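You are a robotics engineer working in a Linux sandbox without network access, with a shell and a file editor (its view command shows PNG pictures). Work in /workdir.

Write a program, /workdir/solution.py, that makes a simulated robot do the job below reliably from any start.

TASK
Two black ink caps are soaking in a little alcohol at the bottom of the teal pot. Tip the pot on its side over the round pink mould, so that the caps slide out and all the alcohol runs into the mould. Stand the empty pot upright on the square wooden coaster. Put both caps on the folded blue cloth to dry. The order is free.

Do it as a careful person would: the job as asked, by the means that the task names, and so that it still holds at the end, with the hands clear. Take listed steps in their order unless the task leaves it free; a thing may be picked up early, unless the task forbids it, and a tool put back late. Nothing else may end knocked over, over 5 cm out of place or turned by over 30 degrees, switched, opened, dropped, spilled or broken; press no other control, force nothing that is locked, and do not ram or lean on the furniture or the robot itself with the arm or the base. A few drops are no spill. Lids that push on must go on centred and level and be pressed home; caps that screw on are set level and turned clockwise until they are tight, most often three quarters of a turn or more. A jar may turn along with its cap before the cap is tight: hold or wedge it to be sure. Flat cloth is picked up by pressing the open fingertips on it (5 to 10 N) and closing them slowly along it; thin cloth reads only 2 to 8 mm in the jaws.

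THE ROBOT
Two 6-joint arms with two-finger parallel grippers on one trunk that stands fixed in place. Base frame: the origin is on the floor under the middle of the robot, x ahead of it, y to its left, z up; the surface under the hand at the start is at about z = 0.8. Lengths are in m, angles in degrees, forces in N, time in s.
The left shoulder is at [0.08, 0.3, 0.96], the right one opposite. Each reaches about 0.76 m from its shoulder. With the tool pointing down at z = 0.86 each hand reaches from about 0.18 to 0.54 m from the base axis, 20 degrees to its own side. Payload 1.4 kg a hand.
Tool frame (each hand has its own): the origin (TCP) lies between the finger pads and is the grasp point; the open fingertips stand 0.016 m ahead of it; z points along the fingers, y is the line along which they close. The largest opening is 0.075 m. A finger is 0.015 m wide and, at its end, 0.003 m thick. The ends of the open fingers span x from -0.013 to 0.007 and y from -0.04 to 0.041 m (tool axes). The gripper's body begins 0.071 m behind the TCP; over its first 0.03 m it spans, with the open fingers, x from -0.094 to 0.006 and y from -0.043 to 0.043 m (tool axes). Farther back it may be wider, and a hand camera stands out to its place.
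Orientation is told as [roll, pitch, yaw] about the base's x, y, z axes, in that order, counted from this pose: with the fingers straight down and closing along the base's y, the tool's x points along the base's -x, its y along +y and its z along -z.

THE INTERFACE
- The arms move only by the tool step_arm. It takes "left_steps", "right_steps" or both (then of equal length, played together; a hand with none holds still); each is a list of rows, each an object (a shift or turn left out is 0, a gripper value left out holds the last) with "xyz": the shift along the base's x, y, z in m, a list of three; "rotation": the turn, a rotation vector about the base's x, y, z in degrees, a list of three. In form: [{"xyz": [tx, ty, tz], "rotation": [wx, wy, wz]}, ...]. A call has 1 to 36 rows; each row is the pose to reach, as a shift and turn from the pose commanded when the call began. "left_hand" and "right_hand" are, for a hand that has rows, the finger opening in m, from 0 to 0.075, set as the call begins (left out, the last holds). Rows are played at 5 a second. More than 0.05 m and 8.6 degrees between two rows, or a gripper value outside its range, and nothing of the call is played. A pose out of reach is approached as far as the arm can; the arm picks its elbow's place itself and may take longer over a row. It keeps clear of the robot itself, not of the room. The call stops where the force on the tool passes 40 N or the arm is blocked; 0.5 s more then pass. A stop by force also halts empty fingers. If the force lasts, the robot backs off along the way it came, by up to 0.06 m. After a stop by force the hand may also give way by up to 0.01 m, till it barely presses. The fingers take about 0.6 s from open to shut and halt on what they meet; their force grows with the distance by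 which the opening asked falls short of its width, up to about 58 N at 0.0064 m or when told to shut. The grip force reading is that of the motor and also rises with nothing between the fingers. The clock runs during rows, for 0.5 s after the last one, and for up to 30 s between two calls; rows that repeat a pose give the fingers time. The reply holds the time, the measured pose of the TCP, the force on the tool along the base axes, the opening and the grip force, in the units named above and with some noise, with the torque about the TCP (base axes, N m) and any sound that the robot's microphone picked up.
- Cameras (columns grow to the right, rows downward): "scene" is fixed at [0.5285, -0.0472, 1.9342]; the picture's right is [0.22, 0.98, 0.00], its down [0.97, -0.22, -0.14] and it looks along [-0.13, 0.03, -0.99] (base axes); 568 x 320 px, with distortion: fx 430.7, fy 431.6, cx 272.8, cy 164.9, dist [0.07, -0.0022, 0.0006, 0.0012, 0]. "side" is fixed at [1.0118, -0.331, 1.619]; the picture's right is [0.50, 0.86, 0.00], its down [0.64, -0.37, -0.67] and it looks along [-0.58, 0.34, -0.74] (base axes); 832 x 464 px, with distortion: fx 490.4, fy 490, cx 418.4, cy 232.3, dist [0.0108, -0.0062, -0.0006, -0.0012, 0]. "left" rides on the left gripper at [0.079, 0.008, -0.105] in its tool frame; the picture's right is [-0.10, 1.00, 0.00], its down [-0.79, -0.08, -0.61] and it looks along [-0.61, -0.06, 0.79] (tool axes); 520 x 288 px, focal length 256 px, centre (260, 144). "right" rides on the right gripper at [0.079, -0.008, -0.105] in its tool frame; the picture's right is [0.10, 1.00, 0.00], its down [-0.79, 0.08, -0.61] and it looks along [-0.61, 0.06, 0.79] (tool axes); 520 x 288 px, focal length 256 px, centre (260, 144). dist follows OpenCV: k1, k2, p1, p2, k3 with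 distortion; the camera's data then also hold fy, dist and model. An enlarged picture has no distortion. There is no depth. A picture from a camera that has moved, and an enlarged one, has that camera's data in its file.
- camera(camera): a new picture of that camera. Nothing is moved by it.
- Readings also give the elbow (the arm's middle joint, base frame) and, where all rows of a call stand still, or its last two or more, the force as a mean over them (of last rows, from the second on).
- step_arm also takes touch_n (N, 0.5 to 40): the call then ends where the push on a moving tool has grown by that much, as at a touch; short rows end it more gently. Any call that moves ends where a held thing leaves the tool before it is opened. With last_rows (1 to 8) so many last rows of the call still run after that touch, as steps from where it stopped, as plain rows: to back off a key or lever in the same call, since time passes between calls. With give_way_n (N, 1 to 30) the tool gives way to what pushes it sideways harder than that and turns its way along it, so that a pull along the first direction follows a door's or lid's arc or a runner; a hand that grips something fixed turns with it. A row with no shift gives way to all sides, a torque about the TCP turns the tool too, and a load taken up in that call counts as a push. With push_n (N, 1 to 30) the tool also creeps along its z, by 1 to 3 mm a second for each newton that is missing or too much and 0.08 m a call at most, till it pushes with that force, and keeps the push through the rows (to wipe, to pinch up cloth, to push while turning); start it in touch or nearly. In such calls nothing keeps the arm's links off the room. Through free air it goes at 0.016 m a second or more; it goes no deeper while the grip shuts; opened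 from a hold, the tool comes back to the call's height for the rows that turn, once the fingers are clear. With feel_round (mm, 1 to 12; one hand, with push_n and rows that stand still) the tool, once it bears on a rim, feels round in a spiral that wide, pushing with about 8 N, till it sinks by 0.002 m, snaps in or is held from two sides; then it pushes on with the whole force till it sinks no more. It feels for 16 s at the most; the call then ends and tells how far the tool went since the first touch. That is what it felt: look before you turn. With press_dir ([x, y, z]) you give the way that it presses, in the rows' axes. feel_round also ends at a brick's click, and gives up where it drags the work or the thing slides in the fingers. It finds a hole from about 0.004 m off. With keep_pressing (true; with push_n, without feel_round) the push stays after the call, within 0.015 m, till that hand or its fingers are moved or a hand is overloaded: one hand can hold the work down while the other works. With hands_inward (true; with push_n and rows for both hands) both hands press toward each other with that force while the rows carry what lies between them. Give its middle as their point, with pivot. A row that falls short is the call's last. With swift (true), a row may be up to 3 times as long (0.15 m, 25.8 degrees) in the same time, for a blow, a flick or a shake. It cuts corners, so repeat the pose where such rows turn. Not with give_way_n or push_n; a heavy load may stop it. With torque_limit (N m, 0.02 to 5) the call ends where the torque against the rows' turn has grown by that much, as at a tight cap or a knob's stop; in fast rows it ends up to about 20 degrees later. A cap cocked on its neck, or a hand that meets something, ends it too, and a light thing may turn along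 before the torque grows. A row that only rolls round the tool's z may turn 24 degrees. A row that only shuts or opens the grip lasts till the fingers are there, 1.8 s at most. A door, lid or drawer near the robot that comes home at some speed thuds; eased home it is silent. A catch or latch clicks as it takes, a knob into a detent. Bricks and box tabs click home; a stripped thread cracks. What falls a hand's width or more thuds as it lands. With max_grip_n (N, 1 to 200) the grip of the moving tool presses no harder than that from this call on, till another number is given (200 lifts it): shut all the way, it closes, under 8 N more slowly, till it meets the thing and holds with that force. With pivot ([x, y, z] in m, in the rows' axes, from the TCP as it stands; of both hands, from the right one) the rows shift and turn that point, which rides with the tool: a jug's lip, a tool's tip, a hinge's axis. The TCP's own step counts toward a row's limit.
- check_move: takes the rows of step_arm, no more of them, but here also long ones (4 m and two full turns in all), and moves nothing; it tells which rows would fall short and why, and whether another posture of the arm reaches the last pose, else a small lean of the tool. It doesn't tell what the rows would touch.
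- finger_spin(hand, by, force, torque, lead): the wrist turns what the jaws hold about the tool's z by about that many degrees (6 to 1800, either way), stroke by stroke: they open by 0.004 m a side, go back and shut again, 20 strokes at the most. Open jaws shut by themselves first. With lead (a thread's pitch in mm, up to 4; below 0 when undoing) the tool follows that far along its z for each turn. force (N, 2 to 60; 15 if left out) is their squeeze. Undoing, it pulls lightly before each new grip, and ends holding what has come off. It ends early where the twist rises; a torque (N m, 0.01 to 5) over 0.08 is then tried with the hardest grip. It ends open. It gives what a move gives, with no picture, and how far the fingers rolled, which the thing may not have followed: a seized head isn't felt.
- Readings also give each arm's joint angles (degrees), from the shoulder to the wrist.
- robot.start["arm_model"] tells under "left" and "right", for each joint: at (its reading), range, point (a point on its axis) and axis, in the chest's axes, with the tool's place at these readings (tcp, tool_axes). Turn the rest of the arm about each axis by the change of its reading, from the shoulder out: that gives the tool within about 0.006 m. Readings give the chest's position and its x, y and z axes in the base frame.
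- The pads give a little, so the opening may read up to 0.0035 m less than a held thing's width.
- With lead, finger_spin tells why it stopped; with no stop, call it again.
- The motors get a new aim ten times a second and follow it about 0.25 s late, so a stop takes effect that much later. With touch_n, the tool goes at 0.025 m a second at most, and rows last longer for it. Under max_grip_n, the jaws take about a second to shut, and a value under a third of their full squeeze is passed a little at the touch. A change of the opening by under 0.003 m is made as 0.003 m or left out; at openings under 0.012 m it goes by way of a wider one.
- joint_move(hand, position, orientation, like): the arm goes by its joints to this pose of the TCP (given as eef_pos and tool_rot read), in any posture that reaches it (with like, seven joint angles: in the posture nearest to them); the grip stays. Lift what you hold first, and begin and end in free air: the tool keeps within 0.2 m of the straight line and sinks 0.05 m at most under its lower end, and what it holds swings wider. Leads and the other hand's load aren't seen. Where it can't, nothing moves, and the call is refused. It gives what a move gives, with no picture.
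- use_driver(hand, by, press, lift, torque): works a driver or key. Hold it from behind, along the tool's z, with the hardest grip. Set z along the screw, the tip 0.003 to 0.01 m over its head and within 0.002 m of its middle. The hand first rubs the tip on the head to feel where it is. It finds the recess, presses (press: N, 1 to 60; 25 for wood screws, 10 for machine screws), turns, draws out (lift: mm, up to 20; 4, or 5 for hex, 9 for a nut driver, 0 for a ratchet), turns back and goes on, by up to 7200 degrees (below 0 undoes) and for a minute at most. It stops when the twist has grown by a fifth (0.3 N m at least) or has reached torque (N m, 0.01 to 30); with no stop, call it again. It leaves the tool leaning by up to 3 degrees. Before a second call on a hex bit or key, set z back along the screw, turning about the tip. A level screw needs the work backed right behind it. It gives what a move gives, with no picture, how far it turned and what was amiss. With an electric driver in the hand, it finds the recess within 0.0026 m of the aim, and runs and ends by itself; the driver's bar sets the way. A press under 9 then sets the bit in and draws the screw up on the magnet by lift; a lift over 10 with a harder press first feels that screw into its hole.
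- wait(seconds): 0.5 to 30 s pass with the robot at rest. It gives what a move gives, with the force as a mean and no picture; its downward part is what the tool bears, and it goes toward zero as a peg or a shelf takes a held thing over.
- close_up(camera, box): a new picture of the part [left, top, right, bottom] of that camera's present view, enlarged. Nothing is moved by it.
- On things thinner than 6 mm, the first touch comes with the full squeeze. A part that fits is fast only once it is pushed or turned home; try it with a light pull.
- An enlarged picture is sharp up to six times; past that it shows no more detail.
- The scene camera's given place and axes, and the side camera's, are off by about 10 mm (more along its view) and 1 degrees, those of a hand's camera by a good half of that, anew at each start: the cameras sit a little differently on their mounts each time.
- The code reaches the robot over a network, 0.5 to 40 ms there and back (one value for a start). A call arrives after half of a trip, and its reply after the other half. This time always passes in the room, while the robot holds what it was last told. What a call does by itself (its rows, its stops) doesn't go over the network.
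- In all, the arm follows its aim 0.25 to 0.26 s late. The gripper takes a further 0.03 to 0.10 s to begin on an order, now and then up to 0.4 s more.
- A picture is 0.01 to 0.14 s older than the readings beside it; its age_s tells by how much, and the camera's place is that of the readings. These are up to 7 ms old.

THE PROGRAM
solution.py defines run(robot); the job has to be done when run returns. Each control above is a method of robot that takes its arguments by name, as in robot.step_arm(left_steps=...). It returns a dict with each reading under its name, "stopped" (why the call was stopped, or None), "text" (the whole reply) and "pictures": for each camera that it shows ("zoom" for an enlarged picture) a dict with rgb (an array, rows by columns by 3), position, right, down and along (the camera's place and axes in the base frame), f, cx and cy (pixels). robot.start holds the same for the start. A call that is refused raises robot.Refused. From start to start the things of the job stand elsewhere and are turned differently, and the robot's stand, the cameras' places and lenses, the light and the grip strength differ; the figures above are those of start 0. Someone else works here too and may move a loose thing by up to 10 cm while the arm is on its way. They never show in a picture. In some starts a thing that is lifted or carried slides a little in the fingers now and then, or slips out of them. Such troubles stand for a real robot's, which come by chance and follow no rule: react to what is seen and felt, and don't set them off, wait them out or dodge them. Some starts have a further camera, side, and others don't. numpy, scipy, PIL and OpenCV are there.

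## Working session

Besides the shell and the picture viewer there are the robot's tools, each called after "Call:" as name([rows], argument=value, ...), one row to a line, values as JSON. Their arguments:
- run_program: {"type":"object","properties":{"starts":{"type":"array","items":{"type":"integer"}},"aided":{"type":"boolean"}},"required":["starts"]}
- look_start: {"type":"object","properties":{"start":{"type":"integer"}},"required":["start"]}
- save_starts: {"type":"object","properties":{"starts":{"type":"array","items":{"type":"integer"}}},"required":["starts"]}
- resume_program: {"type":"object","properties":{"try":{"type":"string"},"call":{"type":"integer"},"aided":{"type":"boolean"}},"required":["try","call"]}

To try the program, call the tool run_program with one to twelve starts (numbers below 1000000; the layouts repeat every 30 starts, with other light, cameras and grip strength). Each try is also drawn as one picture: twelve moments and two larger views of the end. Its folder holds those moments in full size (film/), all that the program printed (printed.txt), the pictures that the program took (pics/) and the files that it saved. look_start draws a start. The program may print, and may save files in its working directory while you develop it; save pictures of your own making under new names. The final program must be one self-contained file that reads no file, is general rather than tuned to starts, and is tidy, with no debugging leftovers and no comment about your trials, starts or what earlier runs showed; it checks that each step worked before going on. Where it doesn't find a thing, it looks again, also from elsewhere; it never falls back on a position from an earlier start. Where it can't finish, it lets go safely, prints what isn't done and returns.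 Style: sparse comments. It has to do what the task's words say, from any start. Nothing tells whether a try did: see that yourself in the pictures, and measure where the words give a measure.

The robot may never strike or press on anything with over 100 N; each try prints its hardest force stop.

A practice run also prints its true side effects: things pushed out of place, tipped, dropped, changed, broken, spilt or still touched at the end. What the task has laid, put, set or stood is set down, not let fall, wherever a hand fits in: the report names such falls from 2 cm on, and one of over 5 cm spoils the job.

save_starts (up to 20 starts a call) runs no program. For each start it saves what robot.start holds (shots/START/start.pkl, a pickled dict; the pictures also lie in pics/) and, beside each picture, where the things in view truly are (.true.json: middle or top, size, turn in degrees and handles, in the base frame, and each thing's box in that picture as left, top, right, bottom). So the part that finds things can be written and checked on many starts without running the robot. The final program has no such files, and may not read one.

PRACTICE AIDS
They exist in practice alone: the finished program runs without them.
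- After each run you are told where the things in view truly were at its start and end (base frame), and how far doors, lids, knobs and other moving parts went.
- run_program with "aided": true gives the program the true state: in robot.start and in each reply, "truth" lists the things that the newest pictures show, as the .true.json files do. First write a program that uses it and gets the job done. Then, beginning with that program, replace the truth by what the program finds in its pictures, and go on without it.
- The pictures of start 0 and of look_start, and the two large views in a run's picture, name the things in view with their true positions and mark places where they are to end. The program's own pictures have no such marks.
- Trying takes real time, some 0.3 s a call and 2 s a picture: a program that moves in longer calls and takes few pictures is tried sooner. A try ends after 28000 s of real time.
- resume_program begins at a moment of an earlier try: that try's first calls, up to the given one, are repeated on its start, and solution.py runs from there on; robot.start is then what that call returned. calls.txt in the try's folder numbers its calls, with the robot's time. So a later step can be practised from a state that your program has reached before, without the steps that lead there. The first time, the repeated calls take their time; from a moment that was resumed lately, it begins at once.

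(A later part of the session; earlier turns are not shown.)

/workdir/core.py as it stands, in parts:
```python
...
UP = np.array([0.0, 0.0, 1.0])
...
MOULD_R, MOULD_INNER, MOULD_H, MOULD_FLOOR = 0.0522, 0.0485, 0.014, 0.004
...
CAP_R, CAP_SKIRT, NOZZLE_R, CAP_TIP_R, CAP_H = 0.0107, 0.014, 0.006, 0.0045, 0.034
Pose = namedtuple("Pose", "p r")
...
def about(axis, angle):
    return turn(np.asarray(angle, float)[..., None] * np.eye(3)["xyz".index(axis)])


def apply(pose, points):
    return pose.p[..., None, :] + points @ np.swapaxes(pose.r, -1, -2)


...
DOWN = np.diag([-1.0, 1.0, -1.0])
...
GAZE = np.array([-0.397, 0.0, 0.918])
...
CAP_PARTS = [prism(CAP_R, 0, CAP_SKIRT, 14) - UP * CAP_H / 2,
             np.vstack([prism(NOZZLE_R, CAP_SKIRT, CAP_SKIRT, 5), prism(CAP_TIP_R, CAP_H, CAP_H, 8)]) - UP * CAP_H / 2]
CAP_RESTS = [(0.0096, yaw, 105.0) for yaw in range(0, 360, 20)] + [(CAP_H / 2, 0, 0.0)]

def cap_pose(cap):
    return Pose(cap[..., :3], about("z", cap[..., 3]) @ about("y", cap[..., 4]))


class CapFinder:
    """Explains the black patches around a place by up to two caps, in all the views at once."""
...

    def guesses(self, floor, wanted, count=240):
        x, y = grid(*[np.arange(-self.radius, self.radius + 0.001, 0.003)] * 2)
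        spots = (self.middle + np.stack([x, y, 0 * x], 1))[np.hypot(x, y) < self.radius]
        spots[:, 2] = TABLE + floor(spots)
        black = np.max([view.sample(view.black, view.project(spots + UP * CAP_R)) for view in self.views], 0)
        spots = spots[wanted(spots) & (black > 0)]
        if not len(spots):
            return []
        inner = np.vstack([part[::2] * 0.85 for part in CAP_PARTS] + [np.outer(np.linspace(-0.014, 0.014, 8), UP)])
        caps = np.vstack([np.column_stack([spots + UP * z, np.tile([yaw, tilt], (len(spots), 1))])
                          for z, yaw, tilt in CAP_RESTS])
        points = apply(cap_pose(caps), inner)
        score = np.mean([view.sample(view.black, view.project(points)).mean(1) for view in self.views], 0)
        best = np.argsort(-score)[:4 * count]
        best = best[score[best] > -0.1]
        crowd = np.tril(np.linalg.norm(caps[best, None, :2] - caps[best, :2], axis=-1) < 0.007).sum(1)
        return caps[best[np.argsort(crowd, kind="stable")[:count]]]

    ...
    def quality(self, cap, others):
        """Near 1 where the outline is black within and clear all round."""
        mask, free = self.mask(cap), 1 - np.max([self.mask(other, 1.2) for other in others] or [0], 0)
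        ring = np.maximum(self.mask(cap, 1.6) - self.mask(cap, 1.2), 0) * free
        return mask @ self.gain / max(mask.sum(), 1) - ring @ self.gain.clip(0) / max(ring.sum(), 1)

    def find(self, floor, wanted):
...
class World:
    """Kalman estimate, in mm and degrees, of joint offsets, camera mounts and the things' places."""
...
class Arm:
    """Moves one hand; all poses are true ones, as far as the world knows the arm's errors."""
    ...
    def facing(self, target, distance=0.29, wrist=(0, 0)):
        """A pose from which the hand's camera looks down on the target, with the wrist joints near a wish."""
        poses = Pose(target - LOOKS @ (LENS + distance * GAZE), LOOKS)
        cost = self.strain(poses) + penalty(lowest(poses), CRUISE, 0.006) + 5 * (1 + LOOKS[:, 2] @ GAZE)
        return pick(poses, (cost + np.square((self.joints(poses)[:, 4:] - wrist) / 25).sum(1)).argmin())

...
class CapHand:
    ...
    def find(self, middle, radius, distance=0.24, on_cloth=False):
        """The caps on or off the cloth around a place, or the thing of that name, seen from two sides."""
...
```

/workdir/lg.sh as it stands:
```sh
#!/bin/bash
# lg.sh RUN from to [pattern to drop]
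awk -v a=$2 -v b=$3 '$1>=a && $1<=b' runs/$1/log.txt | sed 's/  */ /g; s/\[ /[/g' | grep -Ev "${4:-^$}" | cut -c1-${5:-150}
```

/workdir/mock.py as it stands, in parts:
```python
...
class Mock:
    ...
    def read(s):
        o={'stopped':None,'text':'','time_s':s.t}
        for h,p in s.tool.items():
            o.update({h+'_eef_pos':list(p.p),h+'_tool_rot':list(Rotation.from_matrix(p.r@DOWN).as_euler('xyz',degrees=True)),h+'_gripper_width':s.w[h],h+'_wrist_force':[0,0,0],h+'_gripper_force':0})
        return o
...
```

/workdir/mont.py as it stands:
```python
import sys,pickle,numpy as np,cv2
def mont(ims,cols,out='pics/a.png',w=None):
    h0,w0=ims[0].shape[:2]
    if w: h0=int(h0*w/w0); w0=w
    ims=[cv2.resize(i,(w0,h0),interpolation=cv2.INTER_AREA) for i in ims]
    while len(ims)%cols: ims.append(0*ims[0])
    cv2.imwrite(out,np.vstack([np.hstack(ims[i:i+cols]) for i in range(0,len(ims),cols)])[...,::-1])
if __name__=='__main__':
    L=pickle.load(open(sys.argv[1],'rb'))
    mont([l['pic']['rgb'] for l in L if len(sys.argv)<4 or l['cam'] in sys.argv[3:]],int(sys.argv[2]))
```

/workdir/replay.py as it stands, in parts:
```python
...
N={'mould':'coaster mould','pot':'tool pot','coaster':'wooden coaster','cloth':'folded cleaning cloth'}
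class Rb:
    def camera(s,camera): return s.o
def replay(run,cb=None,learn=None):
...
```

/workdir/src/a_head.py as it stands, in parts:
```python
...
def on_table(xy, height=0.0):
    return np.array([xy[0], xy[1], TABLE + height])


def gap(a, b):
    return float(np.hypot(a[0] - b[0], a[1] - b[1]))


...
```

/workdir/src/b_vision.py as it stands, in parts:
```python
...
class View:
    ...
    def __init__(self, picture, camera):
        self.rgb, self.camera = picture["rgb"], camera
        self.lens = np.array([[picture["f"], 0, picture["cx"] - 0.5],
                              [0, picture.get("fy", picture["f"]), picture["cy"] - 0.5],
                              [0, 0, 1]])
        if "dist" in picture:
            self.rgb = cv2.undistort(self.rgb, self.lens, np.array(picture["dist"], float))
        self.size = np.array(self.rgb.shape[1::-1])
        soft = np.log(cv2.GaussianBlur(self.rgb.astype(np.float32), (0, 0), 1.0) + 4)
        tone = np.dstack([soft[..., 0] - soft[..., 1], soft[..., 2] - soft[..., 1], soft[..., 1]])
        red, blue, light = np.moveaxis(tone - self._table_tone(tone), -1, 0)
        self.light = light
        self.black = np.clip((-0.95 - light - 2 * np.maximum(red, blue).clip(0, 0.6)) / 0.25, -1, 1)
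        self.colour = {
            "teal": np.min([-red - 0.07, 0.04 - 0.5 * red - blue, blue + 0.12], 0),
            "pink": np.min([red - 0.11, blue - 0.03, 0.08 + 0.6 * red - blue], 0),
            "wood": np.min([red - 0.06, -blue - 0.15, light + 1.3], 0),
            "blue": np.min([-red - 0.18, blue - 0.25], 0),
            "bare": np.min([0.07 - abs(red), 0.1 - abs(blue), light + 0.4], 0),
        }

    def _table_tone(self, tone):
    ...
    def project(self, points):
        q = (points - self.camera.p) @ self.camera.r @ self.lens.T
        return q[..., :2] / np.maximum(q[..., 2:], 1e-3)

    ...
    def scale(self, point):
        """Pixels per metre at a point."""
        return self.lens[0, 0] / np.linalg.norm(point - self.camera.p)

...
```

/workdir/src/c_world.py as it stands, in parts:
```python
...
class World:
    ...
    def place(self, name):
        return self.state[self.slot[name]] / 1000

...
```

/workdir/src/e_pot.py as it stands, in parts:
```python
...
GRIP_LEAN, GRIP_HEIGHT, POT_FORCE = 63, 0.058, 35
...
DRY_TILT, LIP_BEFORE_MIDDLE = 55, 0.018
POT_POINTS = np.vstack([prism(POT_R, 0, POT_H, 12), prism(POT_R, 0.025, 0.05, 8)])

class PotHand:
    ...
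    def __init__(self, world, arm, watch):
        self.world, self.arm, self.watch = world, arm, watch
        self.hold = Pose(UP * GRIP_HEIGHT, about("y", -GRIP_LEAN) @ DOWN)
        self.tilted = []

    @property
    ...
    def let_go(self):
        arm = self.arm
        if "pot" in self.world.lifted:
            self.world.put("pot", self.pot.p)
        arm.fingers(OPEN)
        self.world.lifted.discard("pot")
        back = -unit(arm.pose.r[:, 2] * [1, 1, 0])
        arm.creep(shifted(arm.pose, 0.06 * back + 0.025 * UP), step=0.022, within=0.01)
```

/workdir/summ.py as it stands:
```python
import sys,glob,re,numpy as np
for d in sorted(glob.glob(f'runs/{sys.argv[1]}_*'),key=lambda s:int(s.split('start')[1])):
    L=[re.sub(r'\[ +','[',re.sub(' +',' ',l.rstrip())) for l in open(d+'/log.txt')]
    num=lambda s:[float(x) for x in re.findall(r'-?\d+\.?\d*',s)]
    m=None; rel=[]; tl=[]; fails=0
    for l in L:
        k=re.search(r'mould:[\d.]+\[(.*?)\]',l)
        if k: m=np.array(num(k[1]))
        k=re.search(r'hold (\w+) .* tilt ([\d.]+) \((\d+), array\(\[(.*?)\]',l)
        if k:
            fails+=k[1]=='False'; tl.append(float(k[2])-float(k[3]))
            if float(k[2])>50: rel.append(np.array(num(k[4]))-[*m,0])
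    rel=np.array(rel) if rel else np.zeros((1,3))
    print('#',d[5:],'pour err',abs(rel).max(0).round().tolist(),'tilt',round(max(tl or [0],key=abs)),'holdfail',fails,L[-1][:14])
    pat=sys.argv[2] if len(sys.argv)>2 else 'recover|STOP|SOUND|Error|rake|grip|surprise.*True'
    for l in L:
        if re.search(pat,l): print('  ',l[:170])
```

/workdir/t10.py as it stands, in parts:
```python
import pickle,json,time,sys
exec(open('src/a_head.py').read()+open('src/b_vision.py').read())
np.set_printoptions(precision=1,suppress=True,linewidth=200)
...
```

Call:
run_program(starts=[0,1,2,3], aided=true)

```text
start 0: the program ran to its end; ended at 1331 s after 796 calls; force stops 0; side effects: none; picture: runs/010_start0/film.png
truly, at the start (base frame, m): tool pot middle [0.53, -0.05, 0.837], turned -90.0 degrees; coaster mould middle [0.466, 0.088, 0.807], turned -92.0 degrees; wooden coaster middle [0.565, -0.3, 0.806], turned 6.0 degrees; ink bottle cap middle [0.53, -0.063, 0.821], turned -90.0 degrees; folded cleaning cloth middle [0.468, 0.376, 0.81], turned -128.0 degrees; ink bottle cap middle [0.53, -0.037, 0.821], turned -90.0 degrees; ink bottle cap middle [0.665, -0.346, 0.873], turned -86.0 degrees; white ink bottle middle [0.665, -0.346, 0.843], turned -86.0 degrees; mixing cup middle [0.665, 0.37, 0.833], turned -94.0 degrees; ink bottle cap middle [0.661, -0.401, 0.873], turned -71.0 degrees; teal ink bottle middle [0.661, -0.401, 0.843], turned -71.0 degrees; ink bottle cap middle [0.661, -0.458, 0.873], turned -70.0 degrees; blue ink bottle middle [0.661, -0.458, 0.843], turned -70.0 degrees; mixing cup middle [0.675, 0.455, 0.833], turned -108.0 degrees; ink bottle cap middle [0.663, -0.519, 0.873], turned -89.0 degrees; purple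 ink bottle middle [0.663, -0.519, 0.843], turned -89.0 degrees
truly, at the end (base frame, m): tool pot middle [0.57, -0.298, 0.849], turned -129.0 degrees; coaster mould middle [0.464, 0.089, 0.807], turned -92.0 degrees; wooden coaster middle [0.565, -0.3, 0.806], turned 6.0 degrees; ink bottle cap middle [0.46, 0.358, 0.829], turned -55.0 degrees; folded cleaning cloth middle [0.468, 0.376, 0.81], turned -128.0 degrees; ink bottle cap middle [0.502, 0.381, 0.829], turned -100.0 degrees; ink bottle cap middle [0.661, -0.458, 0.873], turned -70.0 degrees; ink bottle cap middle [0.661, -0.401, 0.873], turned -71.0 degrees; ink bottle cap middle [0.663, -0.519, 0.873], turned -89.0 degrees; blue ink bottle middle [0.661, -0.458, 0.843], turned -70.0 degrees; teal ink bottle middle [0.661, -0.401, 0.843], turned -71.0 degrees; mixing cup middle [0.665, 0.37, 0.833], turned -94.0 degrees; ink bottle cap middle [0.665, -0.346, 0.873], turned -86.0 degrees; mixing cup middle [0.675, 0.455, 0.833], turned -108.0 degrees; ink bottle cap middle [0.662, -0.576, 0.873], turned -106.0 degrees; purple ink bottle middle [0.663, -0.519, 0.843], turned -89.0 degrees
truly, parts that move: drive socket turns from 0 (shut) to 360 (open) degrees: 0 at the start, 0 to 0 on the way, 0 at the end; turner switch turns from -12 (shut) to 12 (open) degrees: -12 at the start, -12 to -12 on the way, -12 at the end
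Setback: the fingers missed the pot.
Setback: the fingers missed the pot.
Setback: the fingers missed the pot.
Setback: the fingers missed the pot.
Setback: the fingers missed the pot.
Setback: the fingers missed the pot.
Setback: the fingers missed the pot.
Setback: the fingers missed the pot.
Setback: the fingers missed the pot.
Setback: the fingers missed the pot.
Not done: not both caps are on the cloth.

start 1: the program ran to its end; ended at 368 s after 223 calls; force stops 0; side effects: none; picture: runs/010_start1/film.png
truly, at the start (base frame, m): tool pot middle [0.43, -0.05, 0.837], turned -90.0 degrees; coaster mould middle [0.411, 0.06, 0.807], turned -178.0 degrees; wooden coaster middle [0.444, -0.211, 0.806], turned 172.0 degrees; ink bottle cap middle [0.43, -0.063, 0.821], turned -90.0 degrees; folded cleaning cloth middle [0.38, 0.387, 0.81], turned -47.0 degrees; ink bottle cap middle [0.565, -0.346, 0.873], turned -86.0 degrees; white ink bottle middle [0.565, -0.346, 0.843], turned -86.0 degrees; mixing cup middle [0.565, 0.37, 0.833], turned -94.0 degrees; ink bottle cap middle [0.561, -0.401, 0.873], turned -71.0 degrees; teal ink bottle middle [0.561, -0.401, 0.843], turned -71.0 degrees; ink bottle cap middle [0.561, -0.458, 0.873], turned -70.0 degrees; blue ink bottle middle [0.561, -0.458, 0.843], turned -70.0 degrees; mixing cup middle [0.575, 0.455, 0.833], turned -108.0 degrees; red ink bottle middle [0.647, -0.373, 0.843], turned -89.0 degrees; ink bottle cap middle [0.563, -0.519, 0.873], turned -89.0 degrees; ink bottle cap middle [0.646, -0.429, 0.873], turned -69.0 degrees
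truly, at the end (base frame, m): tool pot middle [0.452, -0.209, 0.849], turned -94.0 degrees; coaster mould middle [0.411, 0.06, 0.807], turned -178.0 degrees; wooden coaster middle [0.444, -0.211, 0.806], turned 172.0 degrees; ink bottle cap middle [0.404, 0.39, 0.829], turned -64.0 degrees; folded cleaning cloth middle [0.38, 0.387, 0.81], turned -47.0 degrees; ink bottle cap middle [0.358, 0.387, 0.829], turned 144.0 degrees; ink bottle cap middle [0.561, -0.458, 0.873], turned -70.0 degrees; ink bottle cap middle [0.561, -0.401, 0.873], turned -71.0 degrees; ink bottle cap middle [0.563, -0.519, 0.873], turned -89.0 degrees; blue ink bottle middle [0.561, -0.458, 0.843], turned -70.0 degrees; ink bottle cap middle [0.565, -0.346, 0.873], turned -86.0 degrees; teal ink bottle middle [0.561, -0.401, 0.843], turned -71.0 degrees; ink bottle cap middle [0.562, -0.576, 0.873], turned -106.0 degrees; purple ink bottle middle [0.563, -0.519, 0.843], turned -89.0 degrees; white ink bottle middle [0.565, -0.346, 0.843], turned -86.0 degrees; mixing cup middle [0.575, 0.455, 0.833], turned -108.0 degrees
truly, parts that move: drive socket turns from 0 (shut) to 360 (open) degrees: 0 at the start, 0 to 0 on the way, 0 at the end; turner switch turns from -12 (shut) to 12 (open) degrees: -12 at the start, -12 to -12 on the way, -12 at the end
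Done.

start 2: the program ran to its end; ended at 372 s after 215 calls; force stops 0; side effects: none; picture: runs/010_start2/film.png
truly, at the start (base frame, m): tool pot middle [0.48, -0.05, 0.837], turned -90.0 degrees; coaster mould middle [0.403, 0.089, 0.807], turned -5.0 degrees; wooden coaster middle [0.483, -0.204, 0.806], turned -1.0 degrees; ink bottle cap middle [0.48, -0.063, 0.821], turned -90.0 degrees; folded cleaning cloth middle [0.407, 0.316, 0.81], turned -1.0 degrees; ink bottle cap middle [0.48, -0.037, 0.821], turned -90.0 degrees; ink bottle cap middle [0.615, -0.346, 0.873], turned -86.0 degrees; white ink bottle middle [0.615, -0.346, 0.843], turned -86.0 degrees; mixing cup middle [0.615, 0.37, 0.833], turned -94.0 degrees; ink bottle cap middle [0.611, -0.401, 0.873], turned -71.0 degrees; teal ink bottle middle [0.611, -0.401, 0.843], turned -71.0 degrees; ink bottle cap middle [0.611, -0.458, 0.873], turned -70.0 degrees; blue ink bottle middle [0.611, -0.458, 0.843], turned -70.0 degrees; mixing cup middle [0.625, 0.455, 0.833], turned -108.0 degrees; ink bottle cap middle [0.613, -0.519, 0.873], turned -89.0 degrees; red ink bottle middle [0.697, -0.373, 0.843], turned -89.0 degrees
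truly, at the end (base frame, m): tool pot middle [0.487, -0.202, 0.849], turned -109.0 degrees; coaster mould middle [0.403, 0.089, 0.807], turned -5.0 degrees; wooden coaster middle [0.483, -0.204, 0.806], turned -1.0 degrees; ink bottle cap middle [0.377, 0.316, 0.829], turned -110.0 degrees; folded cleaning cloth middle [0.407, 0.316, 0.81], turned -1.0 degrees; ink bottle cap middle [0.432, 0.312, 0.829], turned 77.0 degrees; ink bottle cap middle [0.611, -0.458, 0.873], turned -70.0 degrees; ink bottle cap middle [0.611, -0.401, 0.873], turned -71.0 degrees; ink bottle cap middle [0.613, -0.519, 0.873], turned -89.0 degrees; blue ink bottle middle [0.611, -0.458, 0.843], turned -70.0 degrees; ink bottle cap middle [0.615, -0.346, 0.873], turned -86.0 degrees; teal ink bottle middle [0.611, -0.401, 0.843], turned -71.0 degrees; ink bottle cap middle [0.612, -0.576, 0.873], turned -106.0 degrees; purple ink bottle middle [0.613, -0.519, 0.843], turned -89.0 degrees; white ink bottle middle [0.615, -0.346, 0.843], turned -86.0 degrees; mixing cup middle [0.615, 0.37, 0.833], turned -94.0 degrees
truly, parts that move: drive socket turns from 0 (shut) to 360 (open) degrees: 0 at the start, 0 to 0 on the way, 0 at the end; turner switch turns from -12 (shut) to 12 (open) degrees: -12 at the start, -12 to -12 on the way, -12 at the end
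Done.

start 3: the program ran to its end; ended at 360 s after 215 calls; force stops 0; side effects: none; picture: runs/010_start3/film.png
truly, at the start (base frame, m): tool pot middle [0.53, -0.1, 0.837], turned -90.0 degrees; coaster mould middle [0.46, 0.006, 0.807], turned -3.0 degrees; wooden coaster middle [0.475, -0.245, 0.806], turned 103.0 degrees; ink bottle cap middle [0.53, -0.113, 0.821], turned -90.0 degrees; folded cleaning cloth middle [0.477, 0.246, 0.81], turned 14.0 degrees; ink bottle cap middle [0.53, -0.087, 0.821], turned -90.0 degrees; mixing cup middle [0.665, 0.32, 0.833], turned -94.0 degrees; ink bottle cap middle [0.665, -0.396, 0.873], turned -86.0 degrees; white ink bottle middle [0.665, -0.396, 0.843], turned -86.0 degrees; ink bottle cap middle [0.661, -0.451, 0.873], turned -71.0 degrees; mixing cup middle [0.675, 0.405, 0.833], turned -108.0 degrees; teal ink bottle middle [0.661, -0.451, 0.843], turned -71.0 degrees; ink bottle cap middle [0.661, -0.508, 0.873], turned -70.0 degrees; blue ink bottle middle [0.661, -0.508, 0.843], turned -70.0 degrees; red ink bottle middle [0.747, -0.423, 0.843], turned -89.0 degrees; ink bottle cap middle [0.663, -0.569, 0.873], turned -89.0 degrees
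truly, at the end (base frame, m): tool pot middle [0.479, -0.242, 0.849], turned -120.0 degrees; coaster mould middle [0.46, 0.006, 0.807], turned -3.0 degrees; wooden coaster middle [0.475, -0.245, 0.806], turned 103.0 degrees; ink bottle cap middle [0.497, 0.248, 0.829], turned -92.0 degrees; folded cleaning cloth middle [0.477, 0.246, 0.81], turned 14.0 degrees; ink bottle cap middle [0.449, 0.251, 0.829], turned -69.0 degrees; ink bottle cap middle [0.661, -0.451, 0.873], turned -71.0 degrees; ink bottle cap middle [0.661, -0.508, 0.873], turned -70.0 degrees; ink bottle cap middle [0.665, -0.396, 0.873], turned -86.0 degrees; teal ink bottle middle [0.661, -0.451, 0.843], turned -71.0 degrees; blue ink bottle middle [0.661, -0.508, 0.843], turned -70.0 degrees; white ink bottle middle [0.665, -0.396, 0.843], turned -86.0 degrees; ink bottle cap middle [0.663, -0.569, 0.873], turned -89.0 degrees; purple ink bottle middle [0.663, -0.569, 0.843], turned -89.0 degrees; mixing cup middle [0.675, 0.405, 0.833], turned -108.0 degrees; ink bottle cap middle [0.662, -0.626, 0.873], turned -106.0 degrees
truly, parts that move: drive socket turns from 0 (shut) to 360 (open) degrees: 0 at the start, 0 to 0 on the way, 0 at the end; turner switch turns from -12 (shut) to 12 (open) degrees: -12 at the start, -12 to -12 on the way, -12 at the end
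Done.
```

```bash
cd /workdir && python3 summ.py 010 'STOP|SOUND|Error|rake|surprise.*True|caps |hover|grip True' | cut -c1-200 | awk 'NR<60'; ./lg.sh 010_start0 150 290 ' mv |look|pick' | head -30
```

```text
# 010_start0 pour err [3.0, 3.0, 5.0] tilt -5 holdfail 0 796 cpu 165.99
   49 grip True 67.7 34.8
   138 caps mould ['[437, 108, 814, 6, 105] true 25 d [-0.1 9.2 -10.4]', '[458, 119, 813, 320, 105] true 105 d [-4.6 6.7 -0.4]'] of [[0.437, 0.099, 0.824], [0.463, 0.112, 0.
   140 hover [458, 118, 813, 320, 105] true 105 d [-5.1 6.2 -0.4]
   152 grip True 10.4 11.5
   175 caps cloth [] of [[0.437, 0.1, 0.824], [0.497, 0.373, 0.831]]
   179 caps mould ['[432, 104, 821, -22, 20] true 21 d [-4.9 4.3 -3. ]'] of [[0.437, 0.1, 0.824], [0.497, 0.373, 0.831]]
   181 hover [432, 103, 821, -16, 20] true 21 d [-4.9 3.3 -3. ]
   191 grip True 11.8 11.9
   221 caps cloth ['[493, 386, 829, 4, 113] true 105 d [-8.5 4.7 -0.4]'] of [[0.46, 0.358, 0.829], [0.502, 0.381, 0.829]]
   225 caps mould [] of [[0.46, 0.358, 0.829], [0.502, 0.381, 0.829]]
   229 caps [0.5 0.2] [] of [[0.46, 0.358, 0.829], [0.502, 0.381, 0.829]]
   233 caps [0.5 0.1] [] of [[0.46, 0.358, 0.829], [0.502, 0.381, 0.829]]
   237 caps [0.5 0.4] [] of [[0.46, 0.358, 0.829], [0.502, 0.381, 0.829]]
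   241 caps [0.5 -0. ] [] of [[0.46, 0.358, 0.829], [0.502, 0.381, 0.829]]
   245 caps [0.3 0.1] ['[215, 167, 810, 306, 113] true 105 d [-244.7 -191.2 -19.4]'] of [[0.46, 0.358, 0.829], [0.502, 0.381, 0.829]]
   249 caps [0.2 0.2] [] of [[0.46, 0.358, 0.829], [0.502, 0.381, 0.829]]
   253 caps [0.6 0.1] [] of [[0.46, 0.358, 0.829], [0.502, 0.381, 0.829]]
   272 grip True 65.9 34.9
   368 caps mould [] of [[0.46, 0.358, 0.829], [0.502, 0.381, 0.829]]
   372 caps [0.5 0.2] [] of [[0.46, 0.358, 0.829], [0.502, 0.381, 0.829]]
   376 caps [0.5 0.1] [] of [[0.46, 0.358, 0.829], [0.502, 0.381, 0.829]]
   380 caps [0.5 0.4] [] of [[0.46, 0.358, 0.829], [0.502, 0.381, 0.829]]
   385 caps [0.5 -0. ] [] of [[0.46, 0.358, 0.829], [0.502, 0.381, 0.829]]
   389 caps [0.3 0.1] ['[214, 167, 812, 302, 115] true 105 d [-245.8 -191.1 -17.4]'] of [[0.46, 0.358, 0.829], [0.502, 0.381, 0.829]]
   393 caps [0.2 0.2] [] of [[0.46, 0.358, 0.829], [0.502, 0.381, 0.829]]
   397 caps [0.6 0.1] [] of [[0.46, 0.358, 0.829], [0.502, 0.381, 0.829]]
# 010_start1 pour err [2.0, 5.0, 3.0] tilt 6 holdfail 0 223 cpu 43.047
   49 grip True 66.3 35.3
   135 caps mould ['[429, 50, 814, 148, 105] true 105 d [3.2 3. 0.6]', '[407, 59, 812, 80, 105] true 105 d [3.2 3.5 -0.9]'] of [[0.426, 0.047, 0.813], [0.404, 0.055, 0.813]]
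   137 hover [428, 49, 814, 146, 105] true 105 d [2.2 2. 0.6]
   151 grip True 21.6 10.0
   175 caps cloth ['[411, 391, 825, 196, 113] true 105 d [7.1 1. -3.9]'] of [[0.404, 0.39, 0.829], [0.398, 0.056, 0.813]]
   179 caps mould ['[401, 59, 814, 66, 105] true 105 d [2.5 3.4 0.6]'] of [[0.404, 0.39, 0.829], [0.398, 0.056, 0.813]]
   184 hover [401, 57, 814, 68, 105] true 105 d [3. 0.9 0.6]
   198 grip True 21.6 11.2
   221 caps cloth ['[411, 391, 826, 196, 113] true 105 d [6.5 1.4 -2.9]', '[362, 389, 830, 54, 105] true 105 d [4. 1.9 0.6]'] of [[0.404, 0.39, 0.829], [0.358, 0.387, 0.829]
# 010_start2 pour err [1.0, 4.0, 3.0] tilt -2 holdfail 0 215 cpu 45.111
   49 grip True 67.2 34.5
   130 caps mould ['[414, 97, 812, 278, 105] true 105 d [-4.5 -3.4 -1.4]', '[395, 87, 813, 314, 105] true 105 d [-3.5 -3.4 -0.4]'] of [[0.418, 0.1, 0.813], [0.398, 0.09, 0.8
   135 hover [396, 86, 813, 314, 105] true 105 d [-2.5 -4.4 -0.4]
   145 grip True 36.4 7.5
   169 caps cloth ['[431, 308, 829, 346, 115] true 105 d [-0.9 -4.4 0.1]'] of [[0.418, 0.1, 0.813], [0.432, 0.312, 0.829]]
   174 caps mould ['[413, 96, 813, 278, 105] true 105 d [-4.6 -4.1 0.1]'] of [[0.418, 0.1, 0.813], [0.432, 0.312, 0.829]]
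   176 hover [414, 95, 813, 280, 105] true 105 d [-4.1 -4.6 0.1]
   191 grip True 21.3 12.3
   213 caps cloth ['[432, 308, 830, 350, 105] true 105 d [-0.4 -4.4 0.6]', '[377, 312, 826, 338, 105] true 105 d [0.1 -4.4 -2.9]'] of [[0.377, 0.316, 0.829], [0.432, 0.312, 
# 010_start3 pour err [6.0, 2.0, 2.0] tilt 3 holdfail 0 215 cpu 46.251
   49 grip True 67.2 35.0
   132 caps mould ['[420, 1, 814, 64, 105] true 105 d [-12. -6.5 0.6]', '[464, -15, 814, 128, 105] true 105 d [-10.5 -9. 0.6]'] of [[0.474, -0.006, 0.813], [0.432, 0.007, 0.
   134 hover [464, -14, 814, 128, 105] true 105 d [-10.5 -8. 0.6]
   150 grip True 21.6 10.0
   173 caps cloth ['[491, 240, 828, 168, 121] true 105 d [-5.9 -7.7 -1.4]'] of [[0.497, 0.248, 0.829], [0.432, 0.007, 0.813]]
   177 caps mould ['[420, 1, 814, 64, 103] true 105 d [-11.6 -6.5 0.6]'] of [[0.497, 0.248, 0.829], [0.432, 0.007, 0.813]]
   180 hover [421, 1, 814, 66, 103] true 105 d [-11.1 -6.5 0.6]
   190 grip True 10.5 12.4
   213 caps cloth ['[492, 240, 827, 168, 119] true 105 d [-5.4 -7.6 -1.9]', '[443, 244, 827, 12, 105] true 105 d [-5.9 -7.1 -1.9]'] of [[0.497, 0.248, 0.829], [0.449, 0.251,
152 grip True 10.4 11.5
152 == cap lay 239.2
175 quality 0.17 [489, 378, 830, 4, 105] true 90 d [-7.8 5.2 -1.4]
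175 caps cloth [] of [[0.437, 0.1, 0.824], [0.497, 0.373, 0.831]]
179 quality 0.61 [432, 104, 821, -22, 20] true 21 d [-4.9 4.3 -3. ]
179 caps mould ['[432, 104, 821, -22, 20] true 21 d [-4.9 4.3 -3. ]'] of [[0.437, 0.1, 0.824], [0.497, 0.373, 0.831]]
179 == cap take 288.5
181 quality 0.68 [432, 103, 821, -16, 20] true 21 d [-4.9 3.3 -3. ]
181 hover [432, 103, 821, -16, 20] true 21 d [-4.9 3.3 -3. ]
191 grip True 11.8 11.9
191 == cap lay 310.2
221 quality 0.24 [453, 364, 830, 224, 105] true 105 d [-6.5 6.2 0.6]
221 quality 0.61 [493, 386, 829, 4, 113] true 105 d [-8.5 4.7 -0.4]
221 caps cloth ['[493, 386, 829, 4, 113] true 105 d [-8.5 4.7 -0.4]'] of [[0.46, 0.358, 0.829], [0.502, 0.381, 0.829]]
225 caps mould [] of [[0.46, 0.358, 0.829], [0.502, 0.381, 0.829]]
229 caps [0.5 0.2] [] of [[0.46, 0.358, 0.829], [0.502, 0.381, 0.829]]
233 caps [0.5 0.1] [] of [[0.46, 0.358, 0.829], [0.502, 0.381, 0.829]]
237 caps [0.5 0.4] [] of [[0.46, 0.358, 0.829], [0.502, 0.381, 0.829]]
241 caps [0.5 -0. ] [] of [[0.46, 0.358, 0.829], [0.502, 0.381, 0.829]]
245 quality 0.04 [205, 143, 812, 28, 95] true 105 d [-255.2 -214.7 -17.4]
245 quality 0.46 [215, 167, 810, 306, 113] true 105 d [-244.7 -191.2 -19.4]
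245 caps [0.3 0.1] ['[215, 167, 810, 306, 113] true 105 d [-244.7 -191.2 -19.4]'] of [[0.46, 0.358, 0.829], [0.502, 0.381, 0.829]]
249 quality -0.25 [176, 177, 817, 52, -16] true 105 d [-283.7 -181.2 -12. ]
249 caps [0.2 0.2] [] of [[0.46, 0.358, 0.829], [0.502, 0.381, 0.829]]
253 caps [0.6 0.1] [] of [[0.46, 0.358, 0.829], [0.502, 0.381, 0.829]]
253 plan [[0.0, -120.0, 25.0], [42.0, -125.0, 15.0], [72.0, -126.25, 3.75], [93.0, -130.0, 0.0], [115.0, -130.0, 0.0], [127.0, -130.0, 0.0]] 22.0
253 plan [[0.0, 135.0, -35.0], [42.0, 140.0, -30.0], [72.0, 146.25, -15.0], [93.0, 151.25, -7.5], [115.0, 155.0, 0.0], [127.0, 155.0, 0.0]] 47.2
256 == take 468.8
272 grip True 65.9 34.9
273 hold True p [3.3 -0.3 69.1] r [0.6 15.4 -0.7] tilt 1.8 (0, array([2.3, 1.4, 1. ]), [0.812, 0.887])
```

```bash
cd /workdir && ./lg.sh 010_start0 254 273 'plan' 125 | sed 's/mv r//'; cat > t13.py <<'E'
from replay import *
from mont import mont
import glob
D=[]
for d in sorted(glob.glob('runs/01[0-9]_*')):
  if not any(a in d for a in sys.argv[1:]): continue
  def cb(w,i,c,v,seen,T,o):
    caps=[t for t in o['truth'] if t['name']=='ink bottle cap' and t['centre'][2]<0.85 and gap(t['centre'],T['tool pot']['centre'])>0.04]
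    if c=='left' and caps and i<226 and w.reading['left_gripper_width']>0.07 and not w.lifted and v.camera.p[2]<1.13:
        D.append((d[5:],i,v,caps,{n:(w.place(n),w.place(n)-T[N[n]]['centre'][:2]) for n in('mould','cloth')}))
  replay(d[5:],cb)
pickle.dump(D,open('capviews.pkl','wb')); print(len(D))
E
python3 t13.py 010; cat > t14.py <<'E'
from replay import *
from mont import mont
D=pickle.load(open('capviews.pkl','rb')); ims=[]
def crop(v,p,img,S=130):
    c0=v.project(p); k=S/0.11/v.scale(p)
    return cv2.warpAffine(img,np.array([[k,0,S/2-k*c0[0]],[0,k,S/2-k*c0[1]]]),(S,S))
for d,i,v,caps,L in D:
    for n in L:
        cs=[c for c in caps if gap(c['centre'],L[n][0])<0.08]
        if cs and gap(v.project(on_table(L[n][0])),(260,75))<70:
            p=on_table(L[n][0],0.01 if n=='mould' else 0.03)
            ims.append(np.vstack([crop(v,p,v.rgb),crop(v,p,np.dstack([(v.black*127+128).astype(np.uint8)]*3))]))
print(len(ims)); mont(ims[:36],12)
E
python3 t14.py
```

```text
254 mv l 17 [283. 452.5 1019.8] err [3. 2.5 -0.2] 1.0 q [48 -9 106 77 -36 100] w 74.7 F [2.0, 2.1, 2.1]
255 look scene coaster:0.79[1. 2.2] cloth:0.77[-9.3 3.5] mould:1.00[-2.7 3.4] pot:0.81[1.2 2.8]
256 look side coaster:0.75[1. 2.2] pot:0.76[1.2 2.7] mould:0.91[-2.7 3.4] cloth:0.82[-9.3 3.5]
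256 == take 468.8
257  10 [482.5 -300. 920.9] err [-0. -1.3 -0.4] 0.5 q [0 5 125 1 0 0] w 75.1 F [3.5, -1.0, 0.7]
258  1 [483. -298.3 911.4] err [0.5 0.4 5.1] 0.7 q [0 6 127 -4 0 0] w 75.1 F [0.2, 0.0, 1.7]
259  1 [481.7 -298.6 905. ] err [-0.8 0.1 -1.4] 0.3 q [1 6 128 -4 -1 1] w 75.1 F [-1.1, -0.7, 0.7]
260 look right pot:0.66[2.2 4. ]
261  1 [489.4 -297.6 893.3] err [-3.8 0.5 -4.3] 1.0 q [1 10 126 -5 -1 0] w 75.1 F [-4.3, -0.7, 0.0]
262  1 [506.2 -297.7 891.8] err [2.7 -0.4 2.4] 0.7 q [1 13 124 -8 -1 1] w 75.1 F [-2.2, 0.2, 1.7]
263  1 [505.7 -297.3 891.4] err [2.2 0. 2. ] 0.5 q [1 13 124 -7 -1 1] w 75.1 F [-0.5, -0.9, 0.8]
264  1 [504.2 -297. 889.8] err [0.7 0.4 0.4] 0.0 q [1 13 124 -7 -1 1] w 75.1 F [-1.8, 0.5, 0.8]
265 look right pot:0.49[2.1 3.8]
266  1 [512.6 -297.1 883.3] err [-3.8 0.1 -3.3] 0.6 q [1 15 122 -7 -1 1] w 75.1 F [-3.2, -0.6, 0.1]
267  1 [529.2 -297.3 884.1] err [0.7 0.2 0.8] 0.2 q [1 18 119 -7 -1 1] w 75.1 F [-4.0, -0.1, 1.0]
268 look right pot:0.59[2.8 3.9]
269  1 [543.3 -297.4 884. ] err [0.8 -0.1 0.7] 0.3 q [1 21 115 -6 -1 1] w 75.1 F [-4.7, -0.1, -0.8]
270  1 [554.7 -297.7 882.5] err [-1.2 -0.4 0.1] 0.3 q [0 23 112 -5 -1 1] w 75.1 F [-3.5, 0.3, 0.3]
271  1 [570.6 -296.7 881.7] err [1.4 0.6 0.4] 0.2 q [1 26 108 -4 -1 0] w 75.1 F [-3.9, 0.5, 0.1]
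272  6 [570.7 -297.5 881.7] err [0.1 -0.8 0. ] 0.6 q [0 27 107 -3 -1 0] w 65.9 F [-1.8, 0.4, 1.2]
272 grip True 65.9 34.9
273 hold True p [3.3 -0.3 69.1] r [0.6 15.4 -0.7] tilt 1.8 (0, array([2.3, 1.4, 1. ]), [0.812, 0.887])
273 == pour 493.5
273 == carry 493.5
42
40
```

View /workdir/pics/a.png

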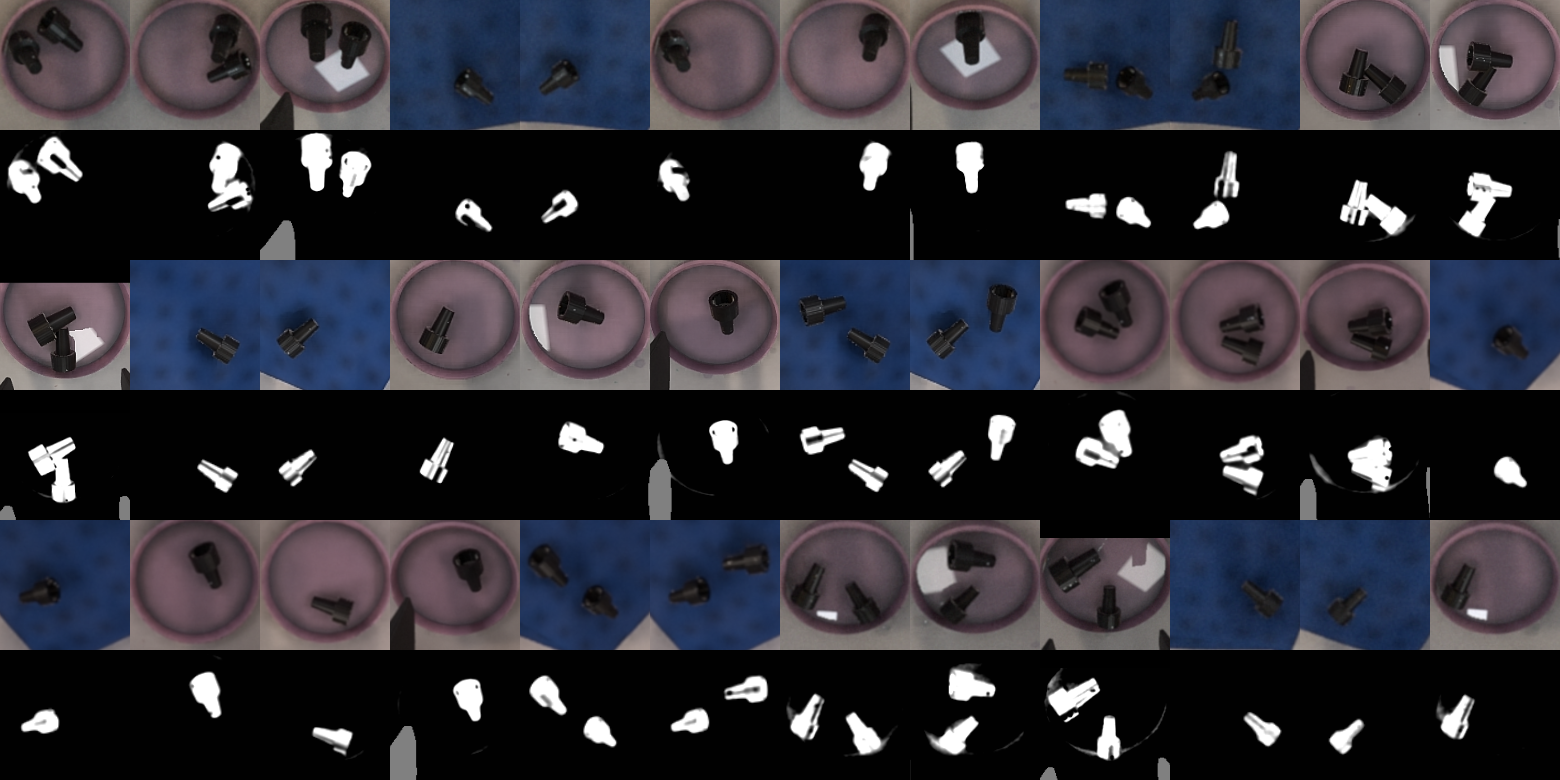

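```bash
cd /workdir && ./lg.sh 010_start0 0 368 ' mv |look|pick|caps|quality|plan|==|surpr' 75 | grep hold | sed 's/hold True//; s/, array.*//' | paste - - ; python3 - <<'E'
s=open('src/b_vision.py').read()
old=s[s.index("        self.black = np.clip("):s.index("        self.colour = {")]
s=s.replace(old,'''        r, g, b = np.moveaxis(cv2.GaussianBlur(self.rgb.astype(np.float32), (0, 0), 0.7) / white, -1, 0)
        self.black = np.clip((0.5 - np.max([r, g, b], 0) - 1.5 * (r - g).clip(0) - 0.5 * (b - g).clip(0)) / 0.1, -1, 1)
''')
s=s.replace('''        red, blue, light = np.moveaxis(tone - self._table_tone(tone), -1, 0)
''','''        table = self._table_tone(tone)
        white = np.exp(table[2] + [table[0], 0, table[1]]) - 4
        red, blue, light = np.moveaxis(tone - table, -1, 0)
''')
open('src/b_vision.py','w').write(s)
s=open('src/b_vision2.py').read()
s=s.replace('''CAP_RESTS = [(0.0096, yaw, 105.0) for yaw in range(0, 360, 20)] + [(CAP_H / 2, 0, 0.0)]''','''CAP_RESTS = ([(0.0096, yaw, 105.0) for yaw in range(0, 360, 20)] + [(CAP_H / 2, 0, 0.0)]
             + [(0.02, yaw, 28.0) for yaw in range(0, 360, 60)])''')
s=s.replace("count=240","count=300")
open('src/b_vision2.py','w').write(s)
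s=open('src/e_pot.py').read()
s=s.replace('''POT_POINTS =''','''FRESH_HOLD = Pose(UP * GRIP_HEIGHT, about("y", -GRIP_LEAN) @ DOWN)
POT_POINTS =''')
s=s.replace('''        self.hold = Pose(UP * GRIP_HEIGHT, about("y", -GRIP_LEAN) @ DOWN)
        self.tilted = []
''','''        self.hold, self.tilted = FRESH_HOLD, []
''')
s=s.replace('''        self.world.lifted.discard("pot")
''','''        self.world.lifted.discard("pot")
        self.hold, self.tilted = FRESH_HOLD, []
''')
open('src/e_pot.py','w').write(s)
E
python3 build.py; python3 t13.py 010; cat > t15.py <<'E'
from replay import *
from mont import mont
import time
D=pickle.load(open('capviews.pkl','rb')); ims=[]; Q=[]; t0=time.time()
def show(v,p,caps,S=130):
    c0=v.project(p); k=S/0.11/v.scale(p); M=np.array([[k,0,S/2-k*c0[0]],[0,k,S/2-k*c0[1]]])
    im=(255*(cv2.warpAffine(v.rgb,M,(S,S))/255)**0.7).astype(np.uint8)
    for c in caps:
        for part in CAP_PARTS: cv2.polylines(im,[cv2.convexHull((v.project(apply(cap_pose(c),part))@M[:,:2].T+M[:,2]).round().astype(np.int32))],True,(255,255,0))
    return im
for (d,i,v,caps,L),(d2,i2,v2,caps2,L2) in zip(D,D[1:]):
    for n in L:
        cs=[c for c in caps2 if gap(c['centre'],L[n][0])<0.08]
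        if d==d2 and i2==i+2 and cs and min(v.camera.p[2],v2.camera.p[2])>0.99 and all(gap(u.project(on_table(L[n][0])),(260,75))<60 for u in(v,v2)):
            z=0.004 if n=='mould' else 0.02; p=on_table(L[n][0],z)
            F=CapFinder([v,v2],p,MOULD_R if n=='mould' else 0.1); C=F.find(lambda s:z,lambda s:np.ones(len(s),bool))
            bad=len(C)!=len(cs); out=[]
            for j,c in enumerate(C):
                t=min(cs,key=lambda t:gap(t['centre'],c-np.r_[L[n][1],0,0,0])); e=(c[:3]-t['centre']-np.r_[L[n][1]*(n=='mould'),0])*1000
                q=F.quality(c,C[:j]+C[j+1:]); Q.append([n=='mould',q,np.linalg.norm(e),abs(abs(c[4])-t['tilt'])]); out.append((round(float(q),2),e.round().tolist(),abs(c[4]),t['tilt']))
                bad|=q<0.55 or (n=='mould' and (np.linalg.norm(e)>3.5 or Q[-1][3]>15))
            if bad: print(d,i,n,len(cs),out); ims+=[show(v,p+UP*0.008,C),show(v2,p+UP*0.008,C)]
Q=np.array(Q); np.set_printoptions(precision=2)
for m in(1,0): print(m,(Q[:,0]==m).sum(),np.percentile(Q[Q[:,0]==m,1:],[0,50,100],axis=0).T.tolist().__repr__()[:0],np.percentile(Q[Q[:,0]==m,1:],[0,50,100],axis=0).T.ravel())
print(time.time()-t0)
if ims: mont(ims[:36],min(12,len(ims)))
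E
python3 t15.py; python3 - <<'E'
from core import *
class R: start={'pictures':{'scene':0}}
a=Arm(World(R),'left')
for t in((.4,.08),(.55,.0),(.4,.35)):
  for s in (12,-12):
    g=[a.facing(on_table(t),0.24,(s*k,45*k)).r@GAZE for k in(1,-1)]; print(t,s,np.degrees(np.arccos([g[0]@g[1],-g[0][2],-g[1][2]])).round())
E
```

```text
50  p [-1.2 -0. 57.4] r [-0.6 -0.2 -0.4] tilt 1.1 (0	62  p [1. -0.9 58.3] r [-0.9 0.4 -0.6] tilt 1.0 (0
69  p [0.2 -1. 58.6] r [-1. -1. -0.8] tilt 31.0 (31	76  p [0.5 -1.3 58.3] r [-0.5 -0. -0.8] tilt 52.9 (53
80  p [1.4 -1.3 58.7] r [-0.1 2.2 -1. ] tilt 69.7 (71	83  p [2. -1.5 57.9] r [0.5 4.5 -0.9] tilt 83.6 (86
87  p [1.3 -0.8 58.4] r [-0.2 6.2 -0.8] tilt 100.3 (101	90  p [2.1 -1.1 58. ] r [0.1 7.2 -0.7] tilt 113.8 (116
97  p [1.8 -1.1 58.8] r [-0.2 6.2 -0.7] tilt 124.0 (125	121  p [0.4 -0.2 69.3] r [-0.1 13.3 -0.7] tilt 7.1 (9
273  p [3.3 -0.3 69.1] r [0.6 15.4 -0.7] tilt 1.8 (0	284  p [3.4 -1.4 75.9] r [0.4 19. -0.7] tilt 3.7 (1
293  p [0.6 -0.6 74.5] r [-0.5 14.9 -0.8] tilt 31.7 (32	302  p [2.4 -1.6 74.5] r [0.3 16.1 -0.6] tilt 52.8 (54
308  p [4.4 -2.1 76.7] r [1.1 20.5 -0.6] tilt 67.8 (73	312  p [1.3 -1.3 75.3] r [0.1 21.3 -0.7] tilt 84.9 (86
317  p [2.8 -1.5 76.2] r [0.8 22.7 -0.6] tilt 100.4 (103	321  p [2.7 -1.4 75.1] r [0.6 20.4 -0.6] tilt 116.9 (118
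326  p [3.2 -1.2 75.3] r [0.4 21.4 -0.6] tilt 121.4 (123	350  p [4.7 -0.6 78.2] r [1.2 26.4 -0.4] tilt 5.4 (3
1384 lines
42
1 12  [0.79 0.84 0.92 0.97 1.74 2.44 0.   0.   3.  ]
0 12  [ 0.74  0.88  0.94  4.12  7.12 11.42  0.    0.    4.  ]
28.26669931411743
(0.4, 0.08) 12 [31. 17. 17.]
(0.4, 0.08) -12 [31. 17. 17.]
(0.55, 0.0) 12 [23. 12. 12.]
(0.55, 0.0) -12 [23. 12. 12.]
(0.4, 0.35) 12 [28. 17. 17.]
(0.4, 0.35) -12 [26. 17. 17.]
```

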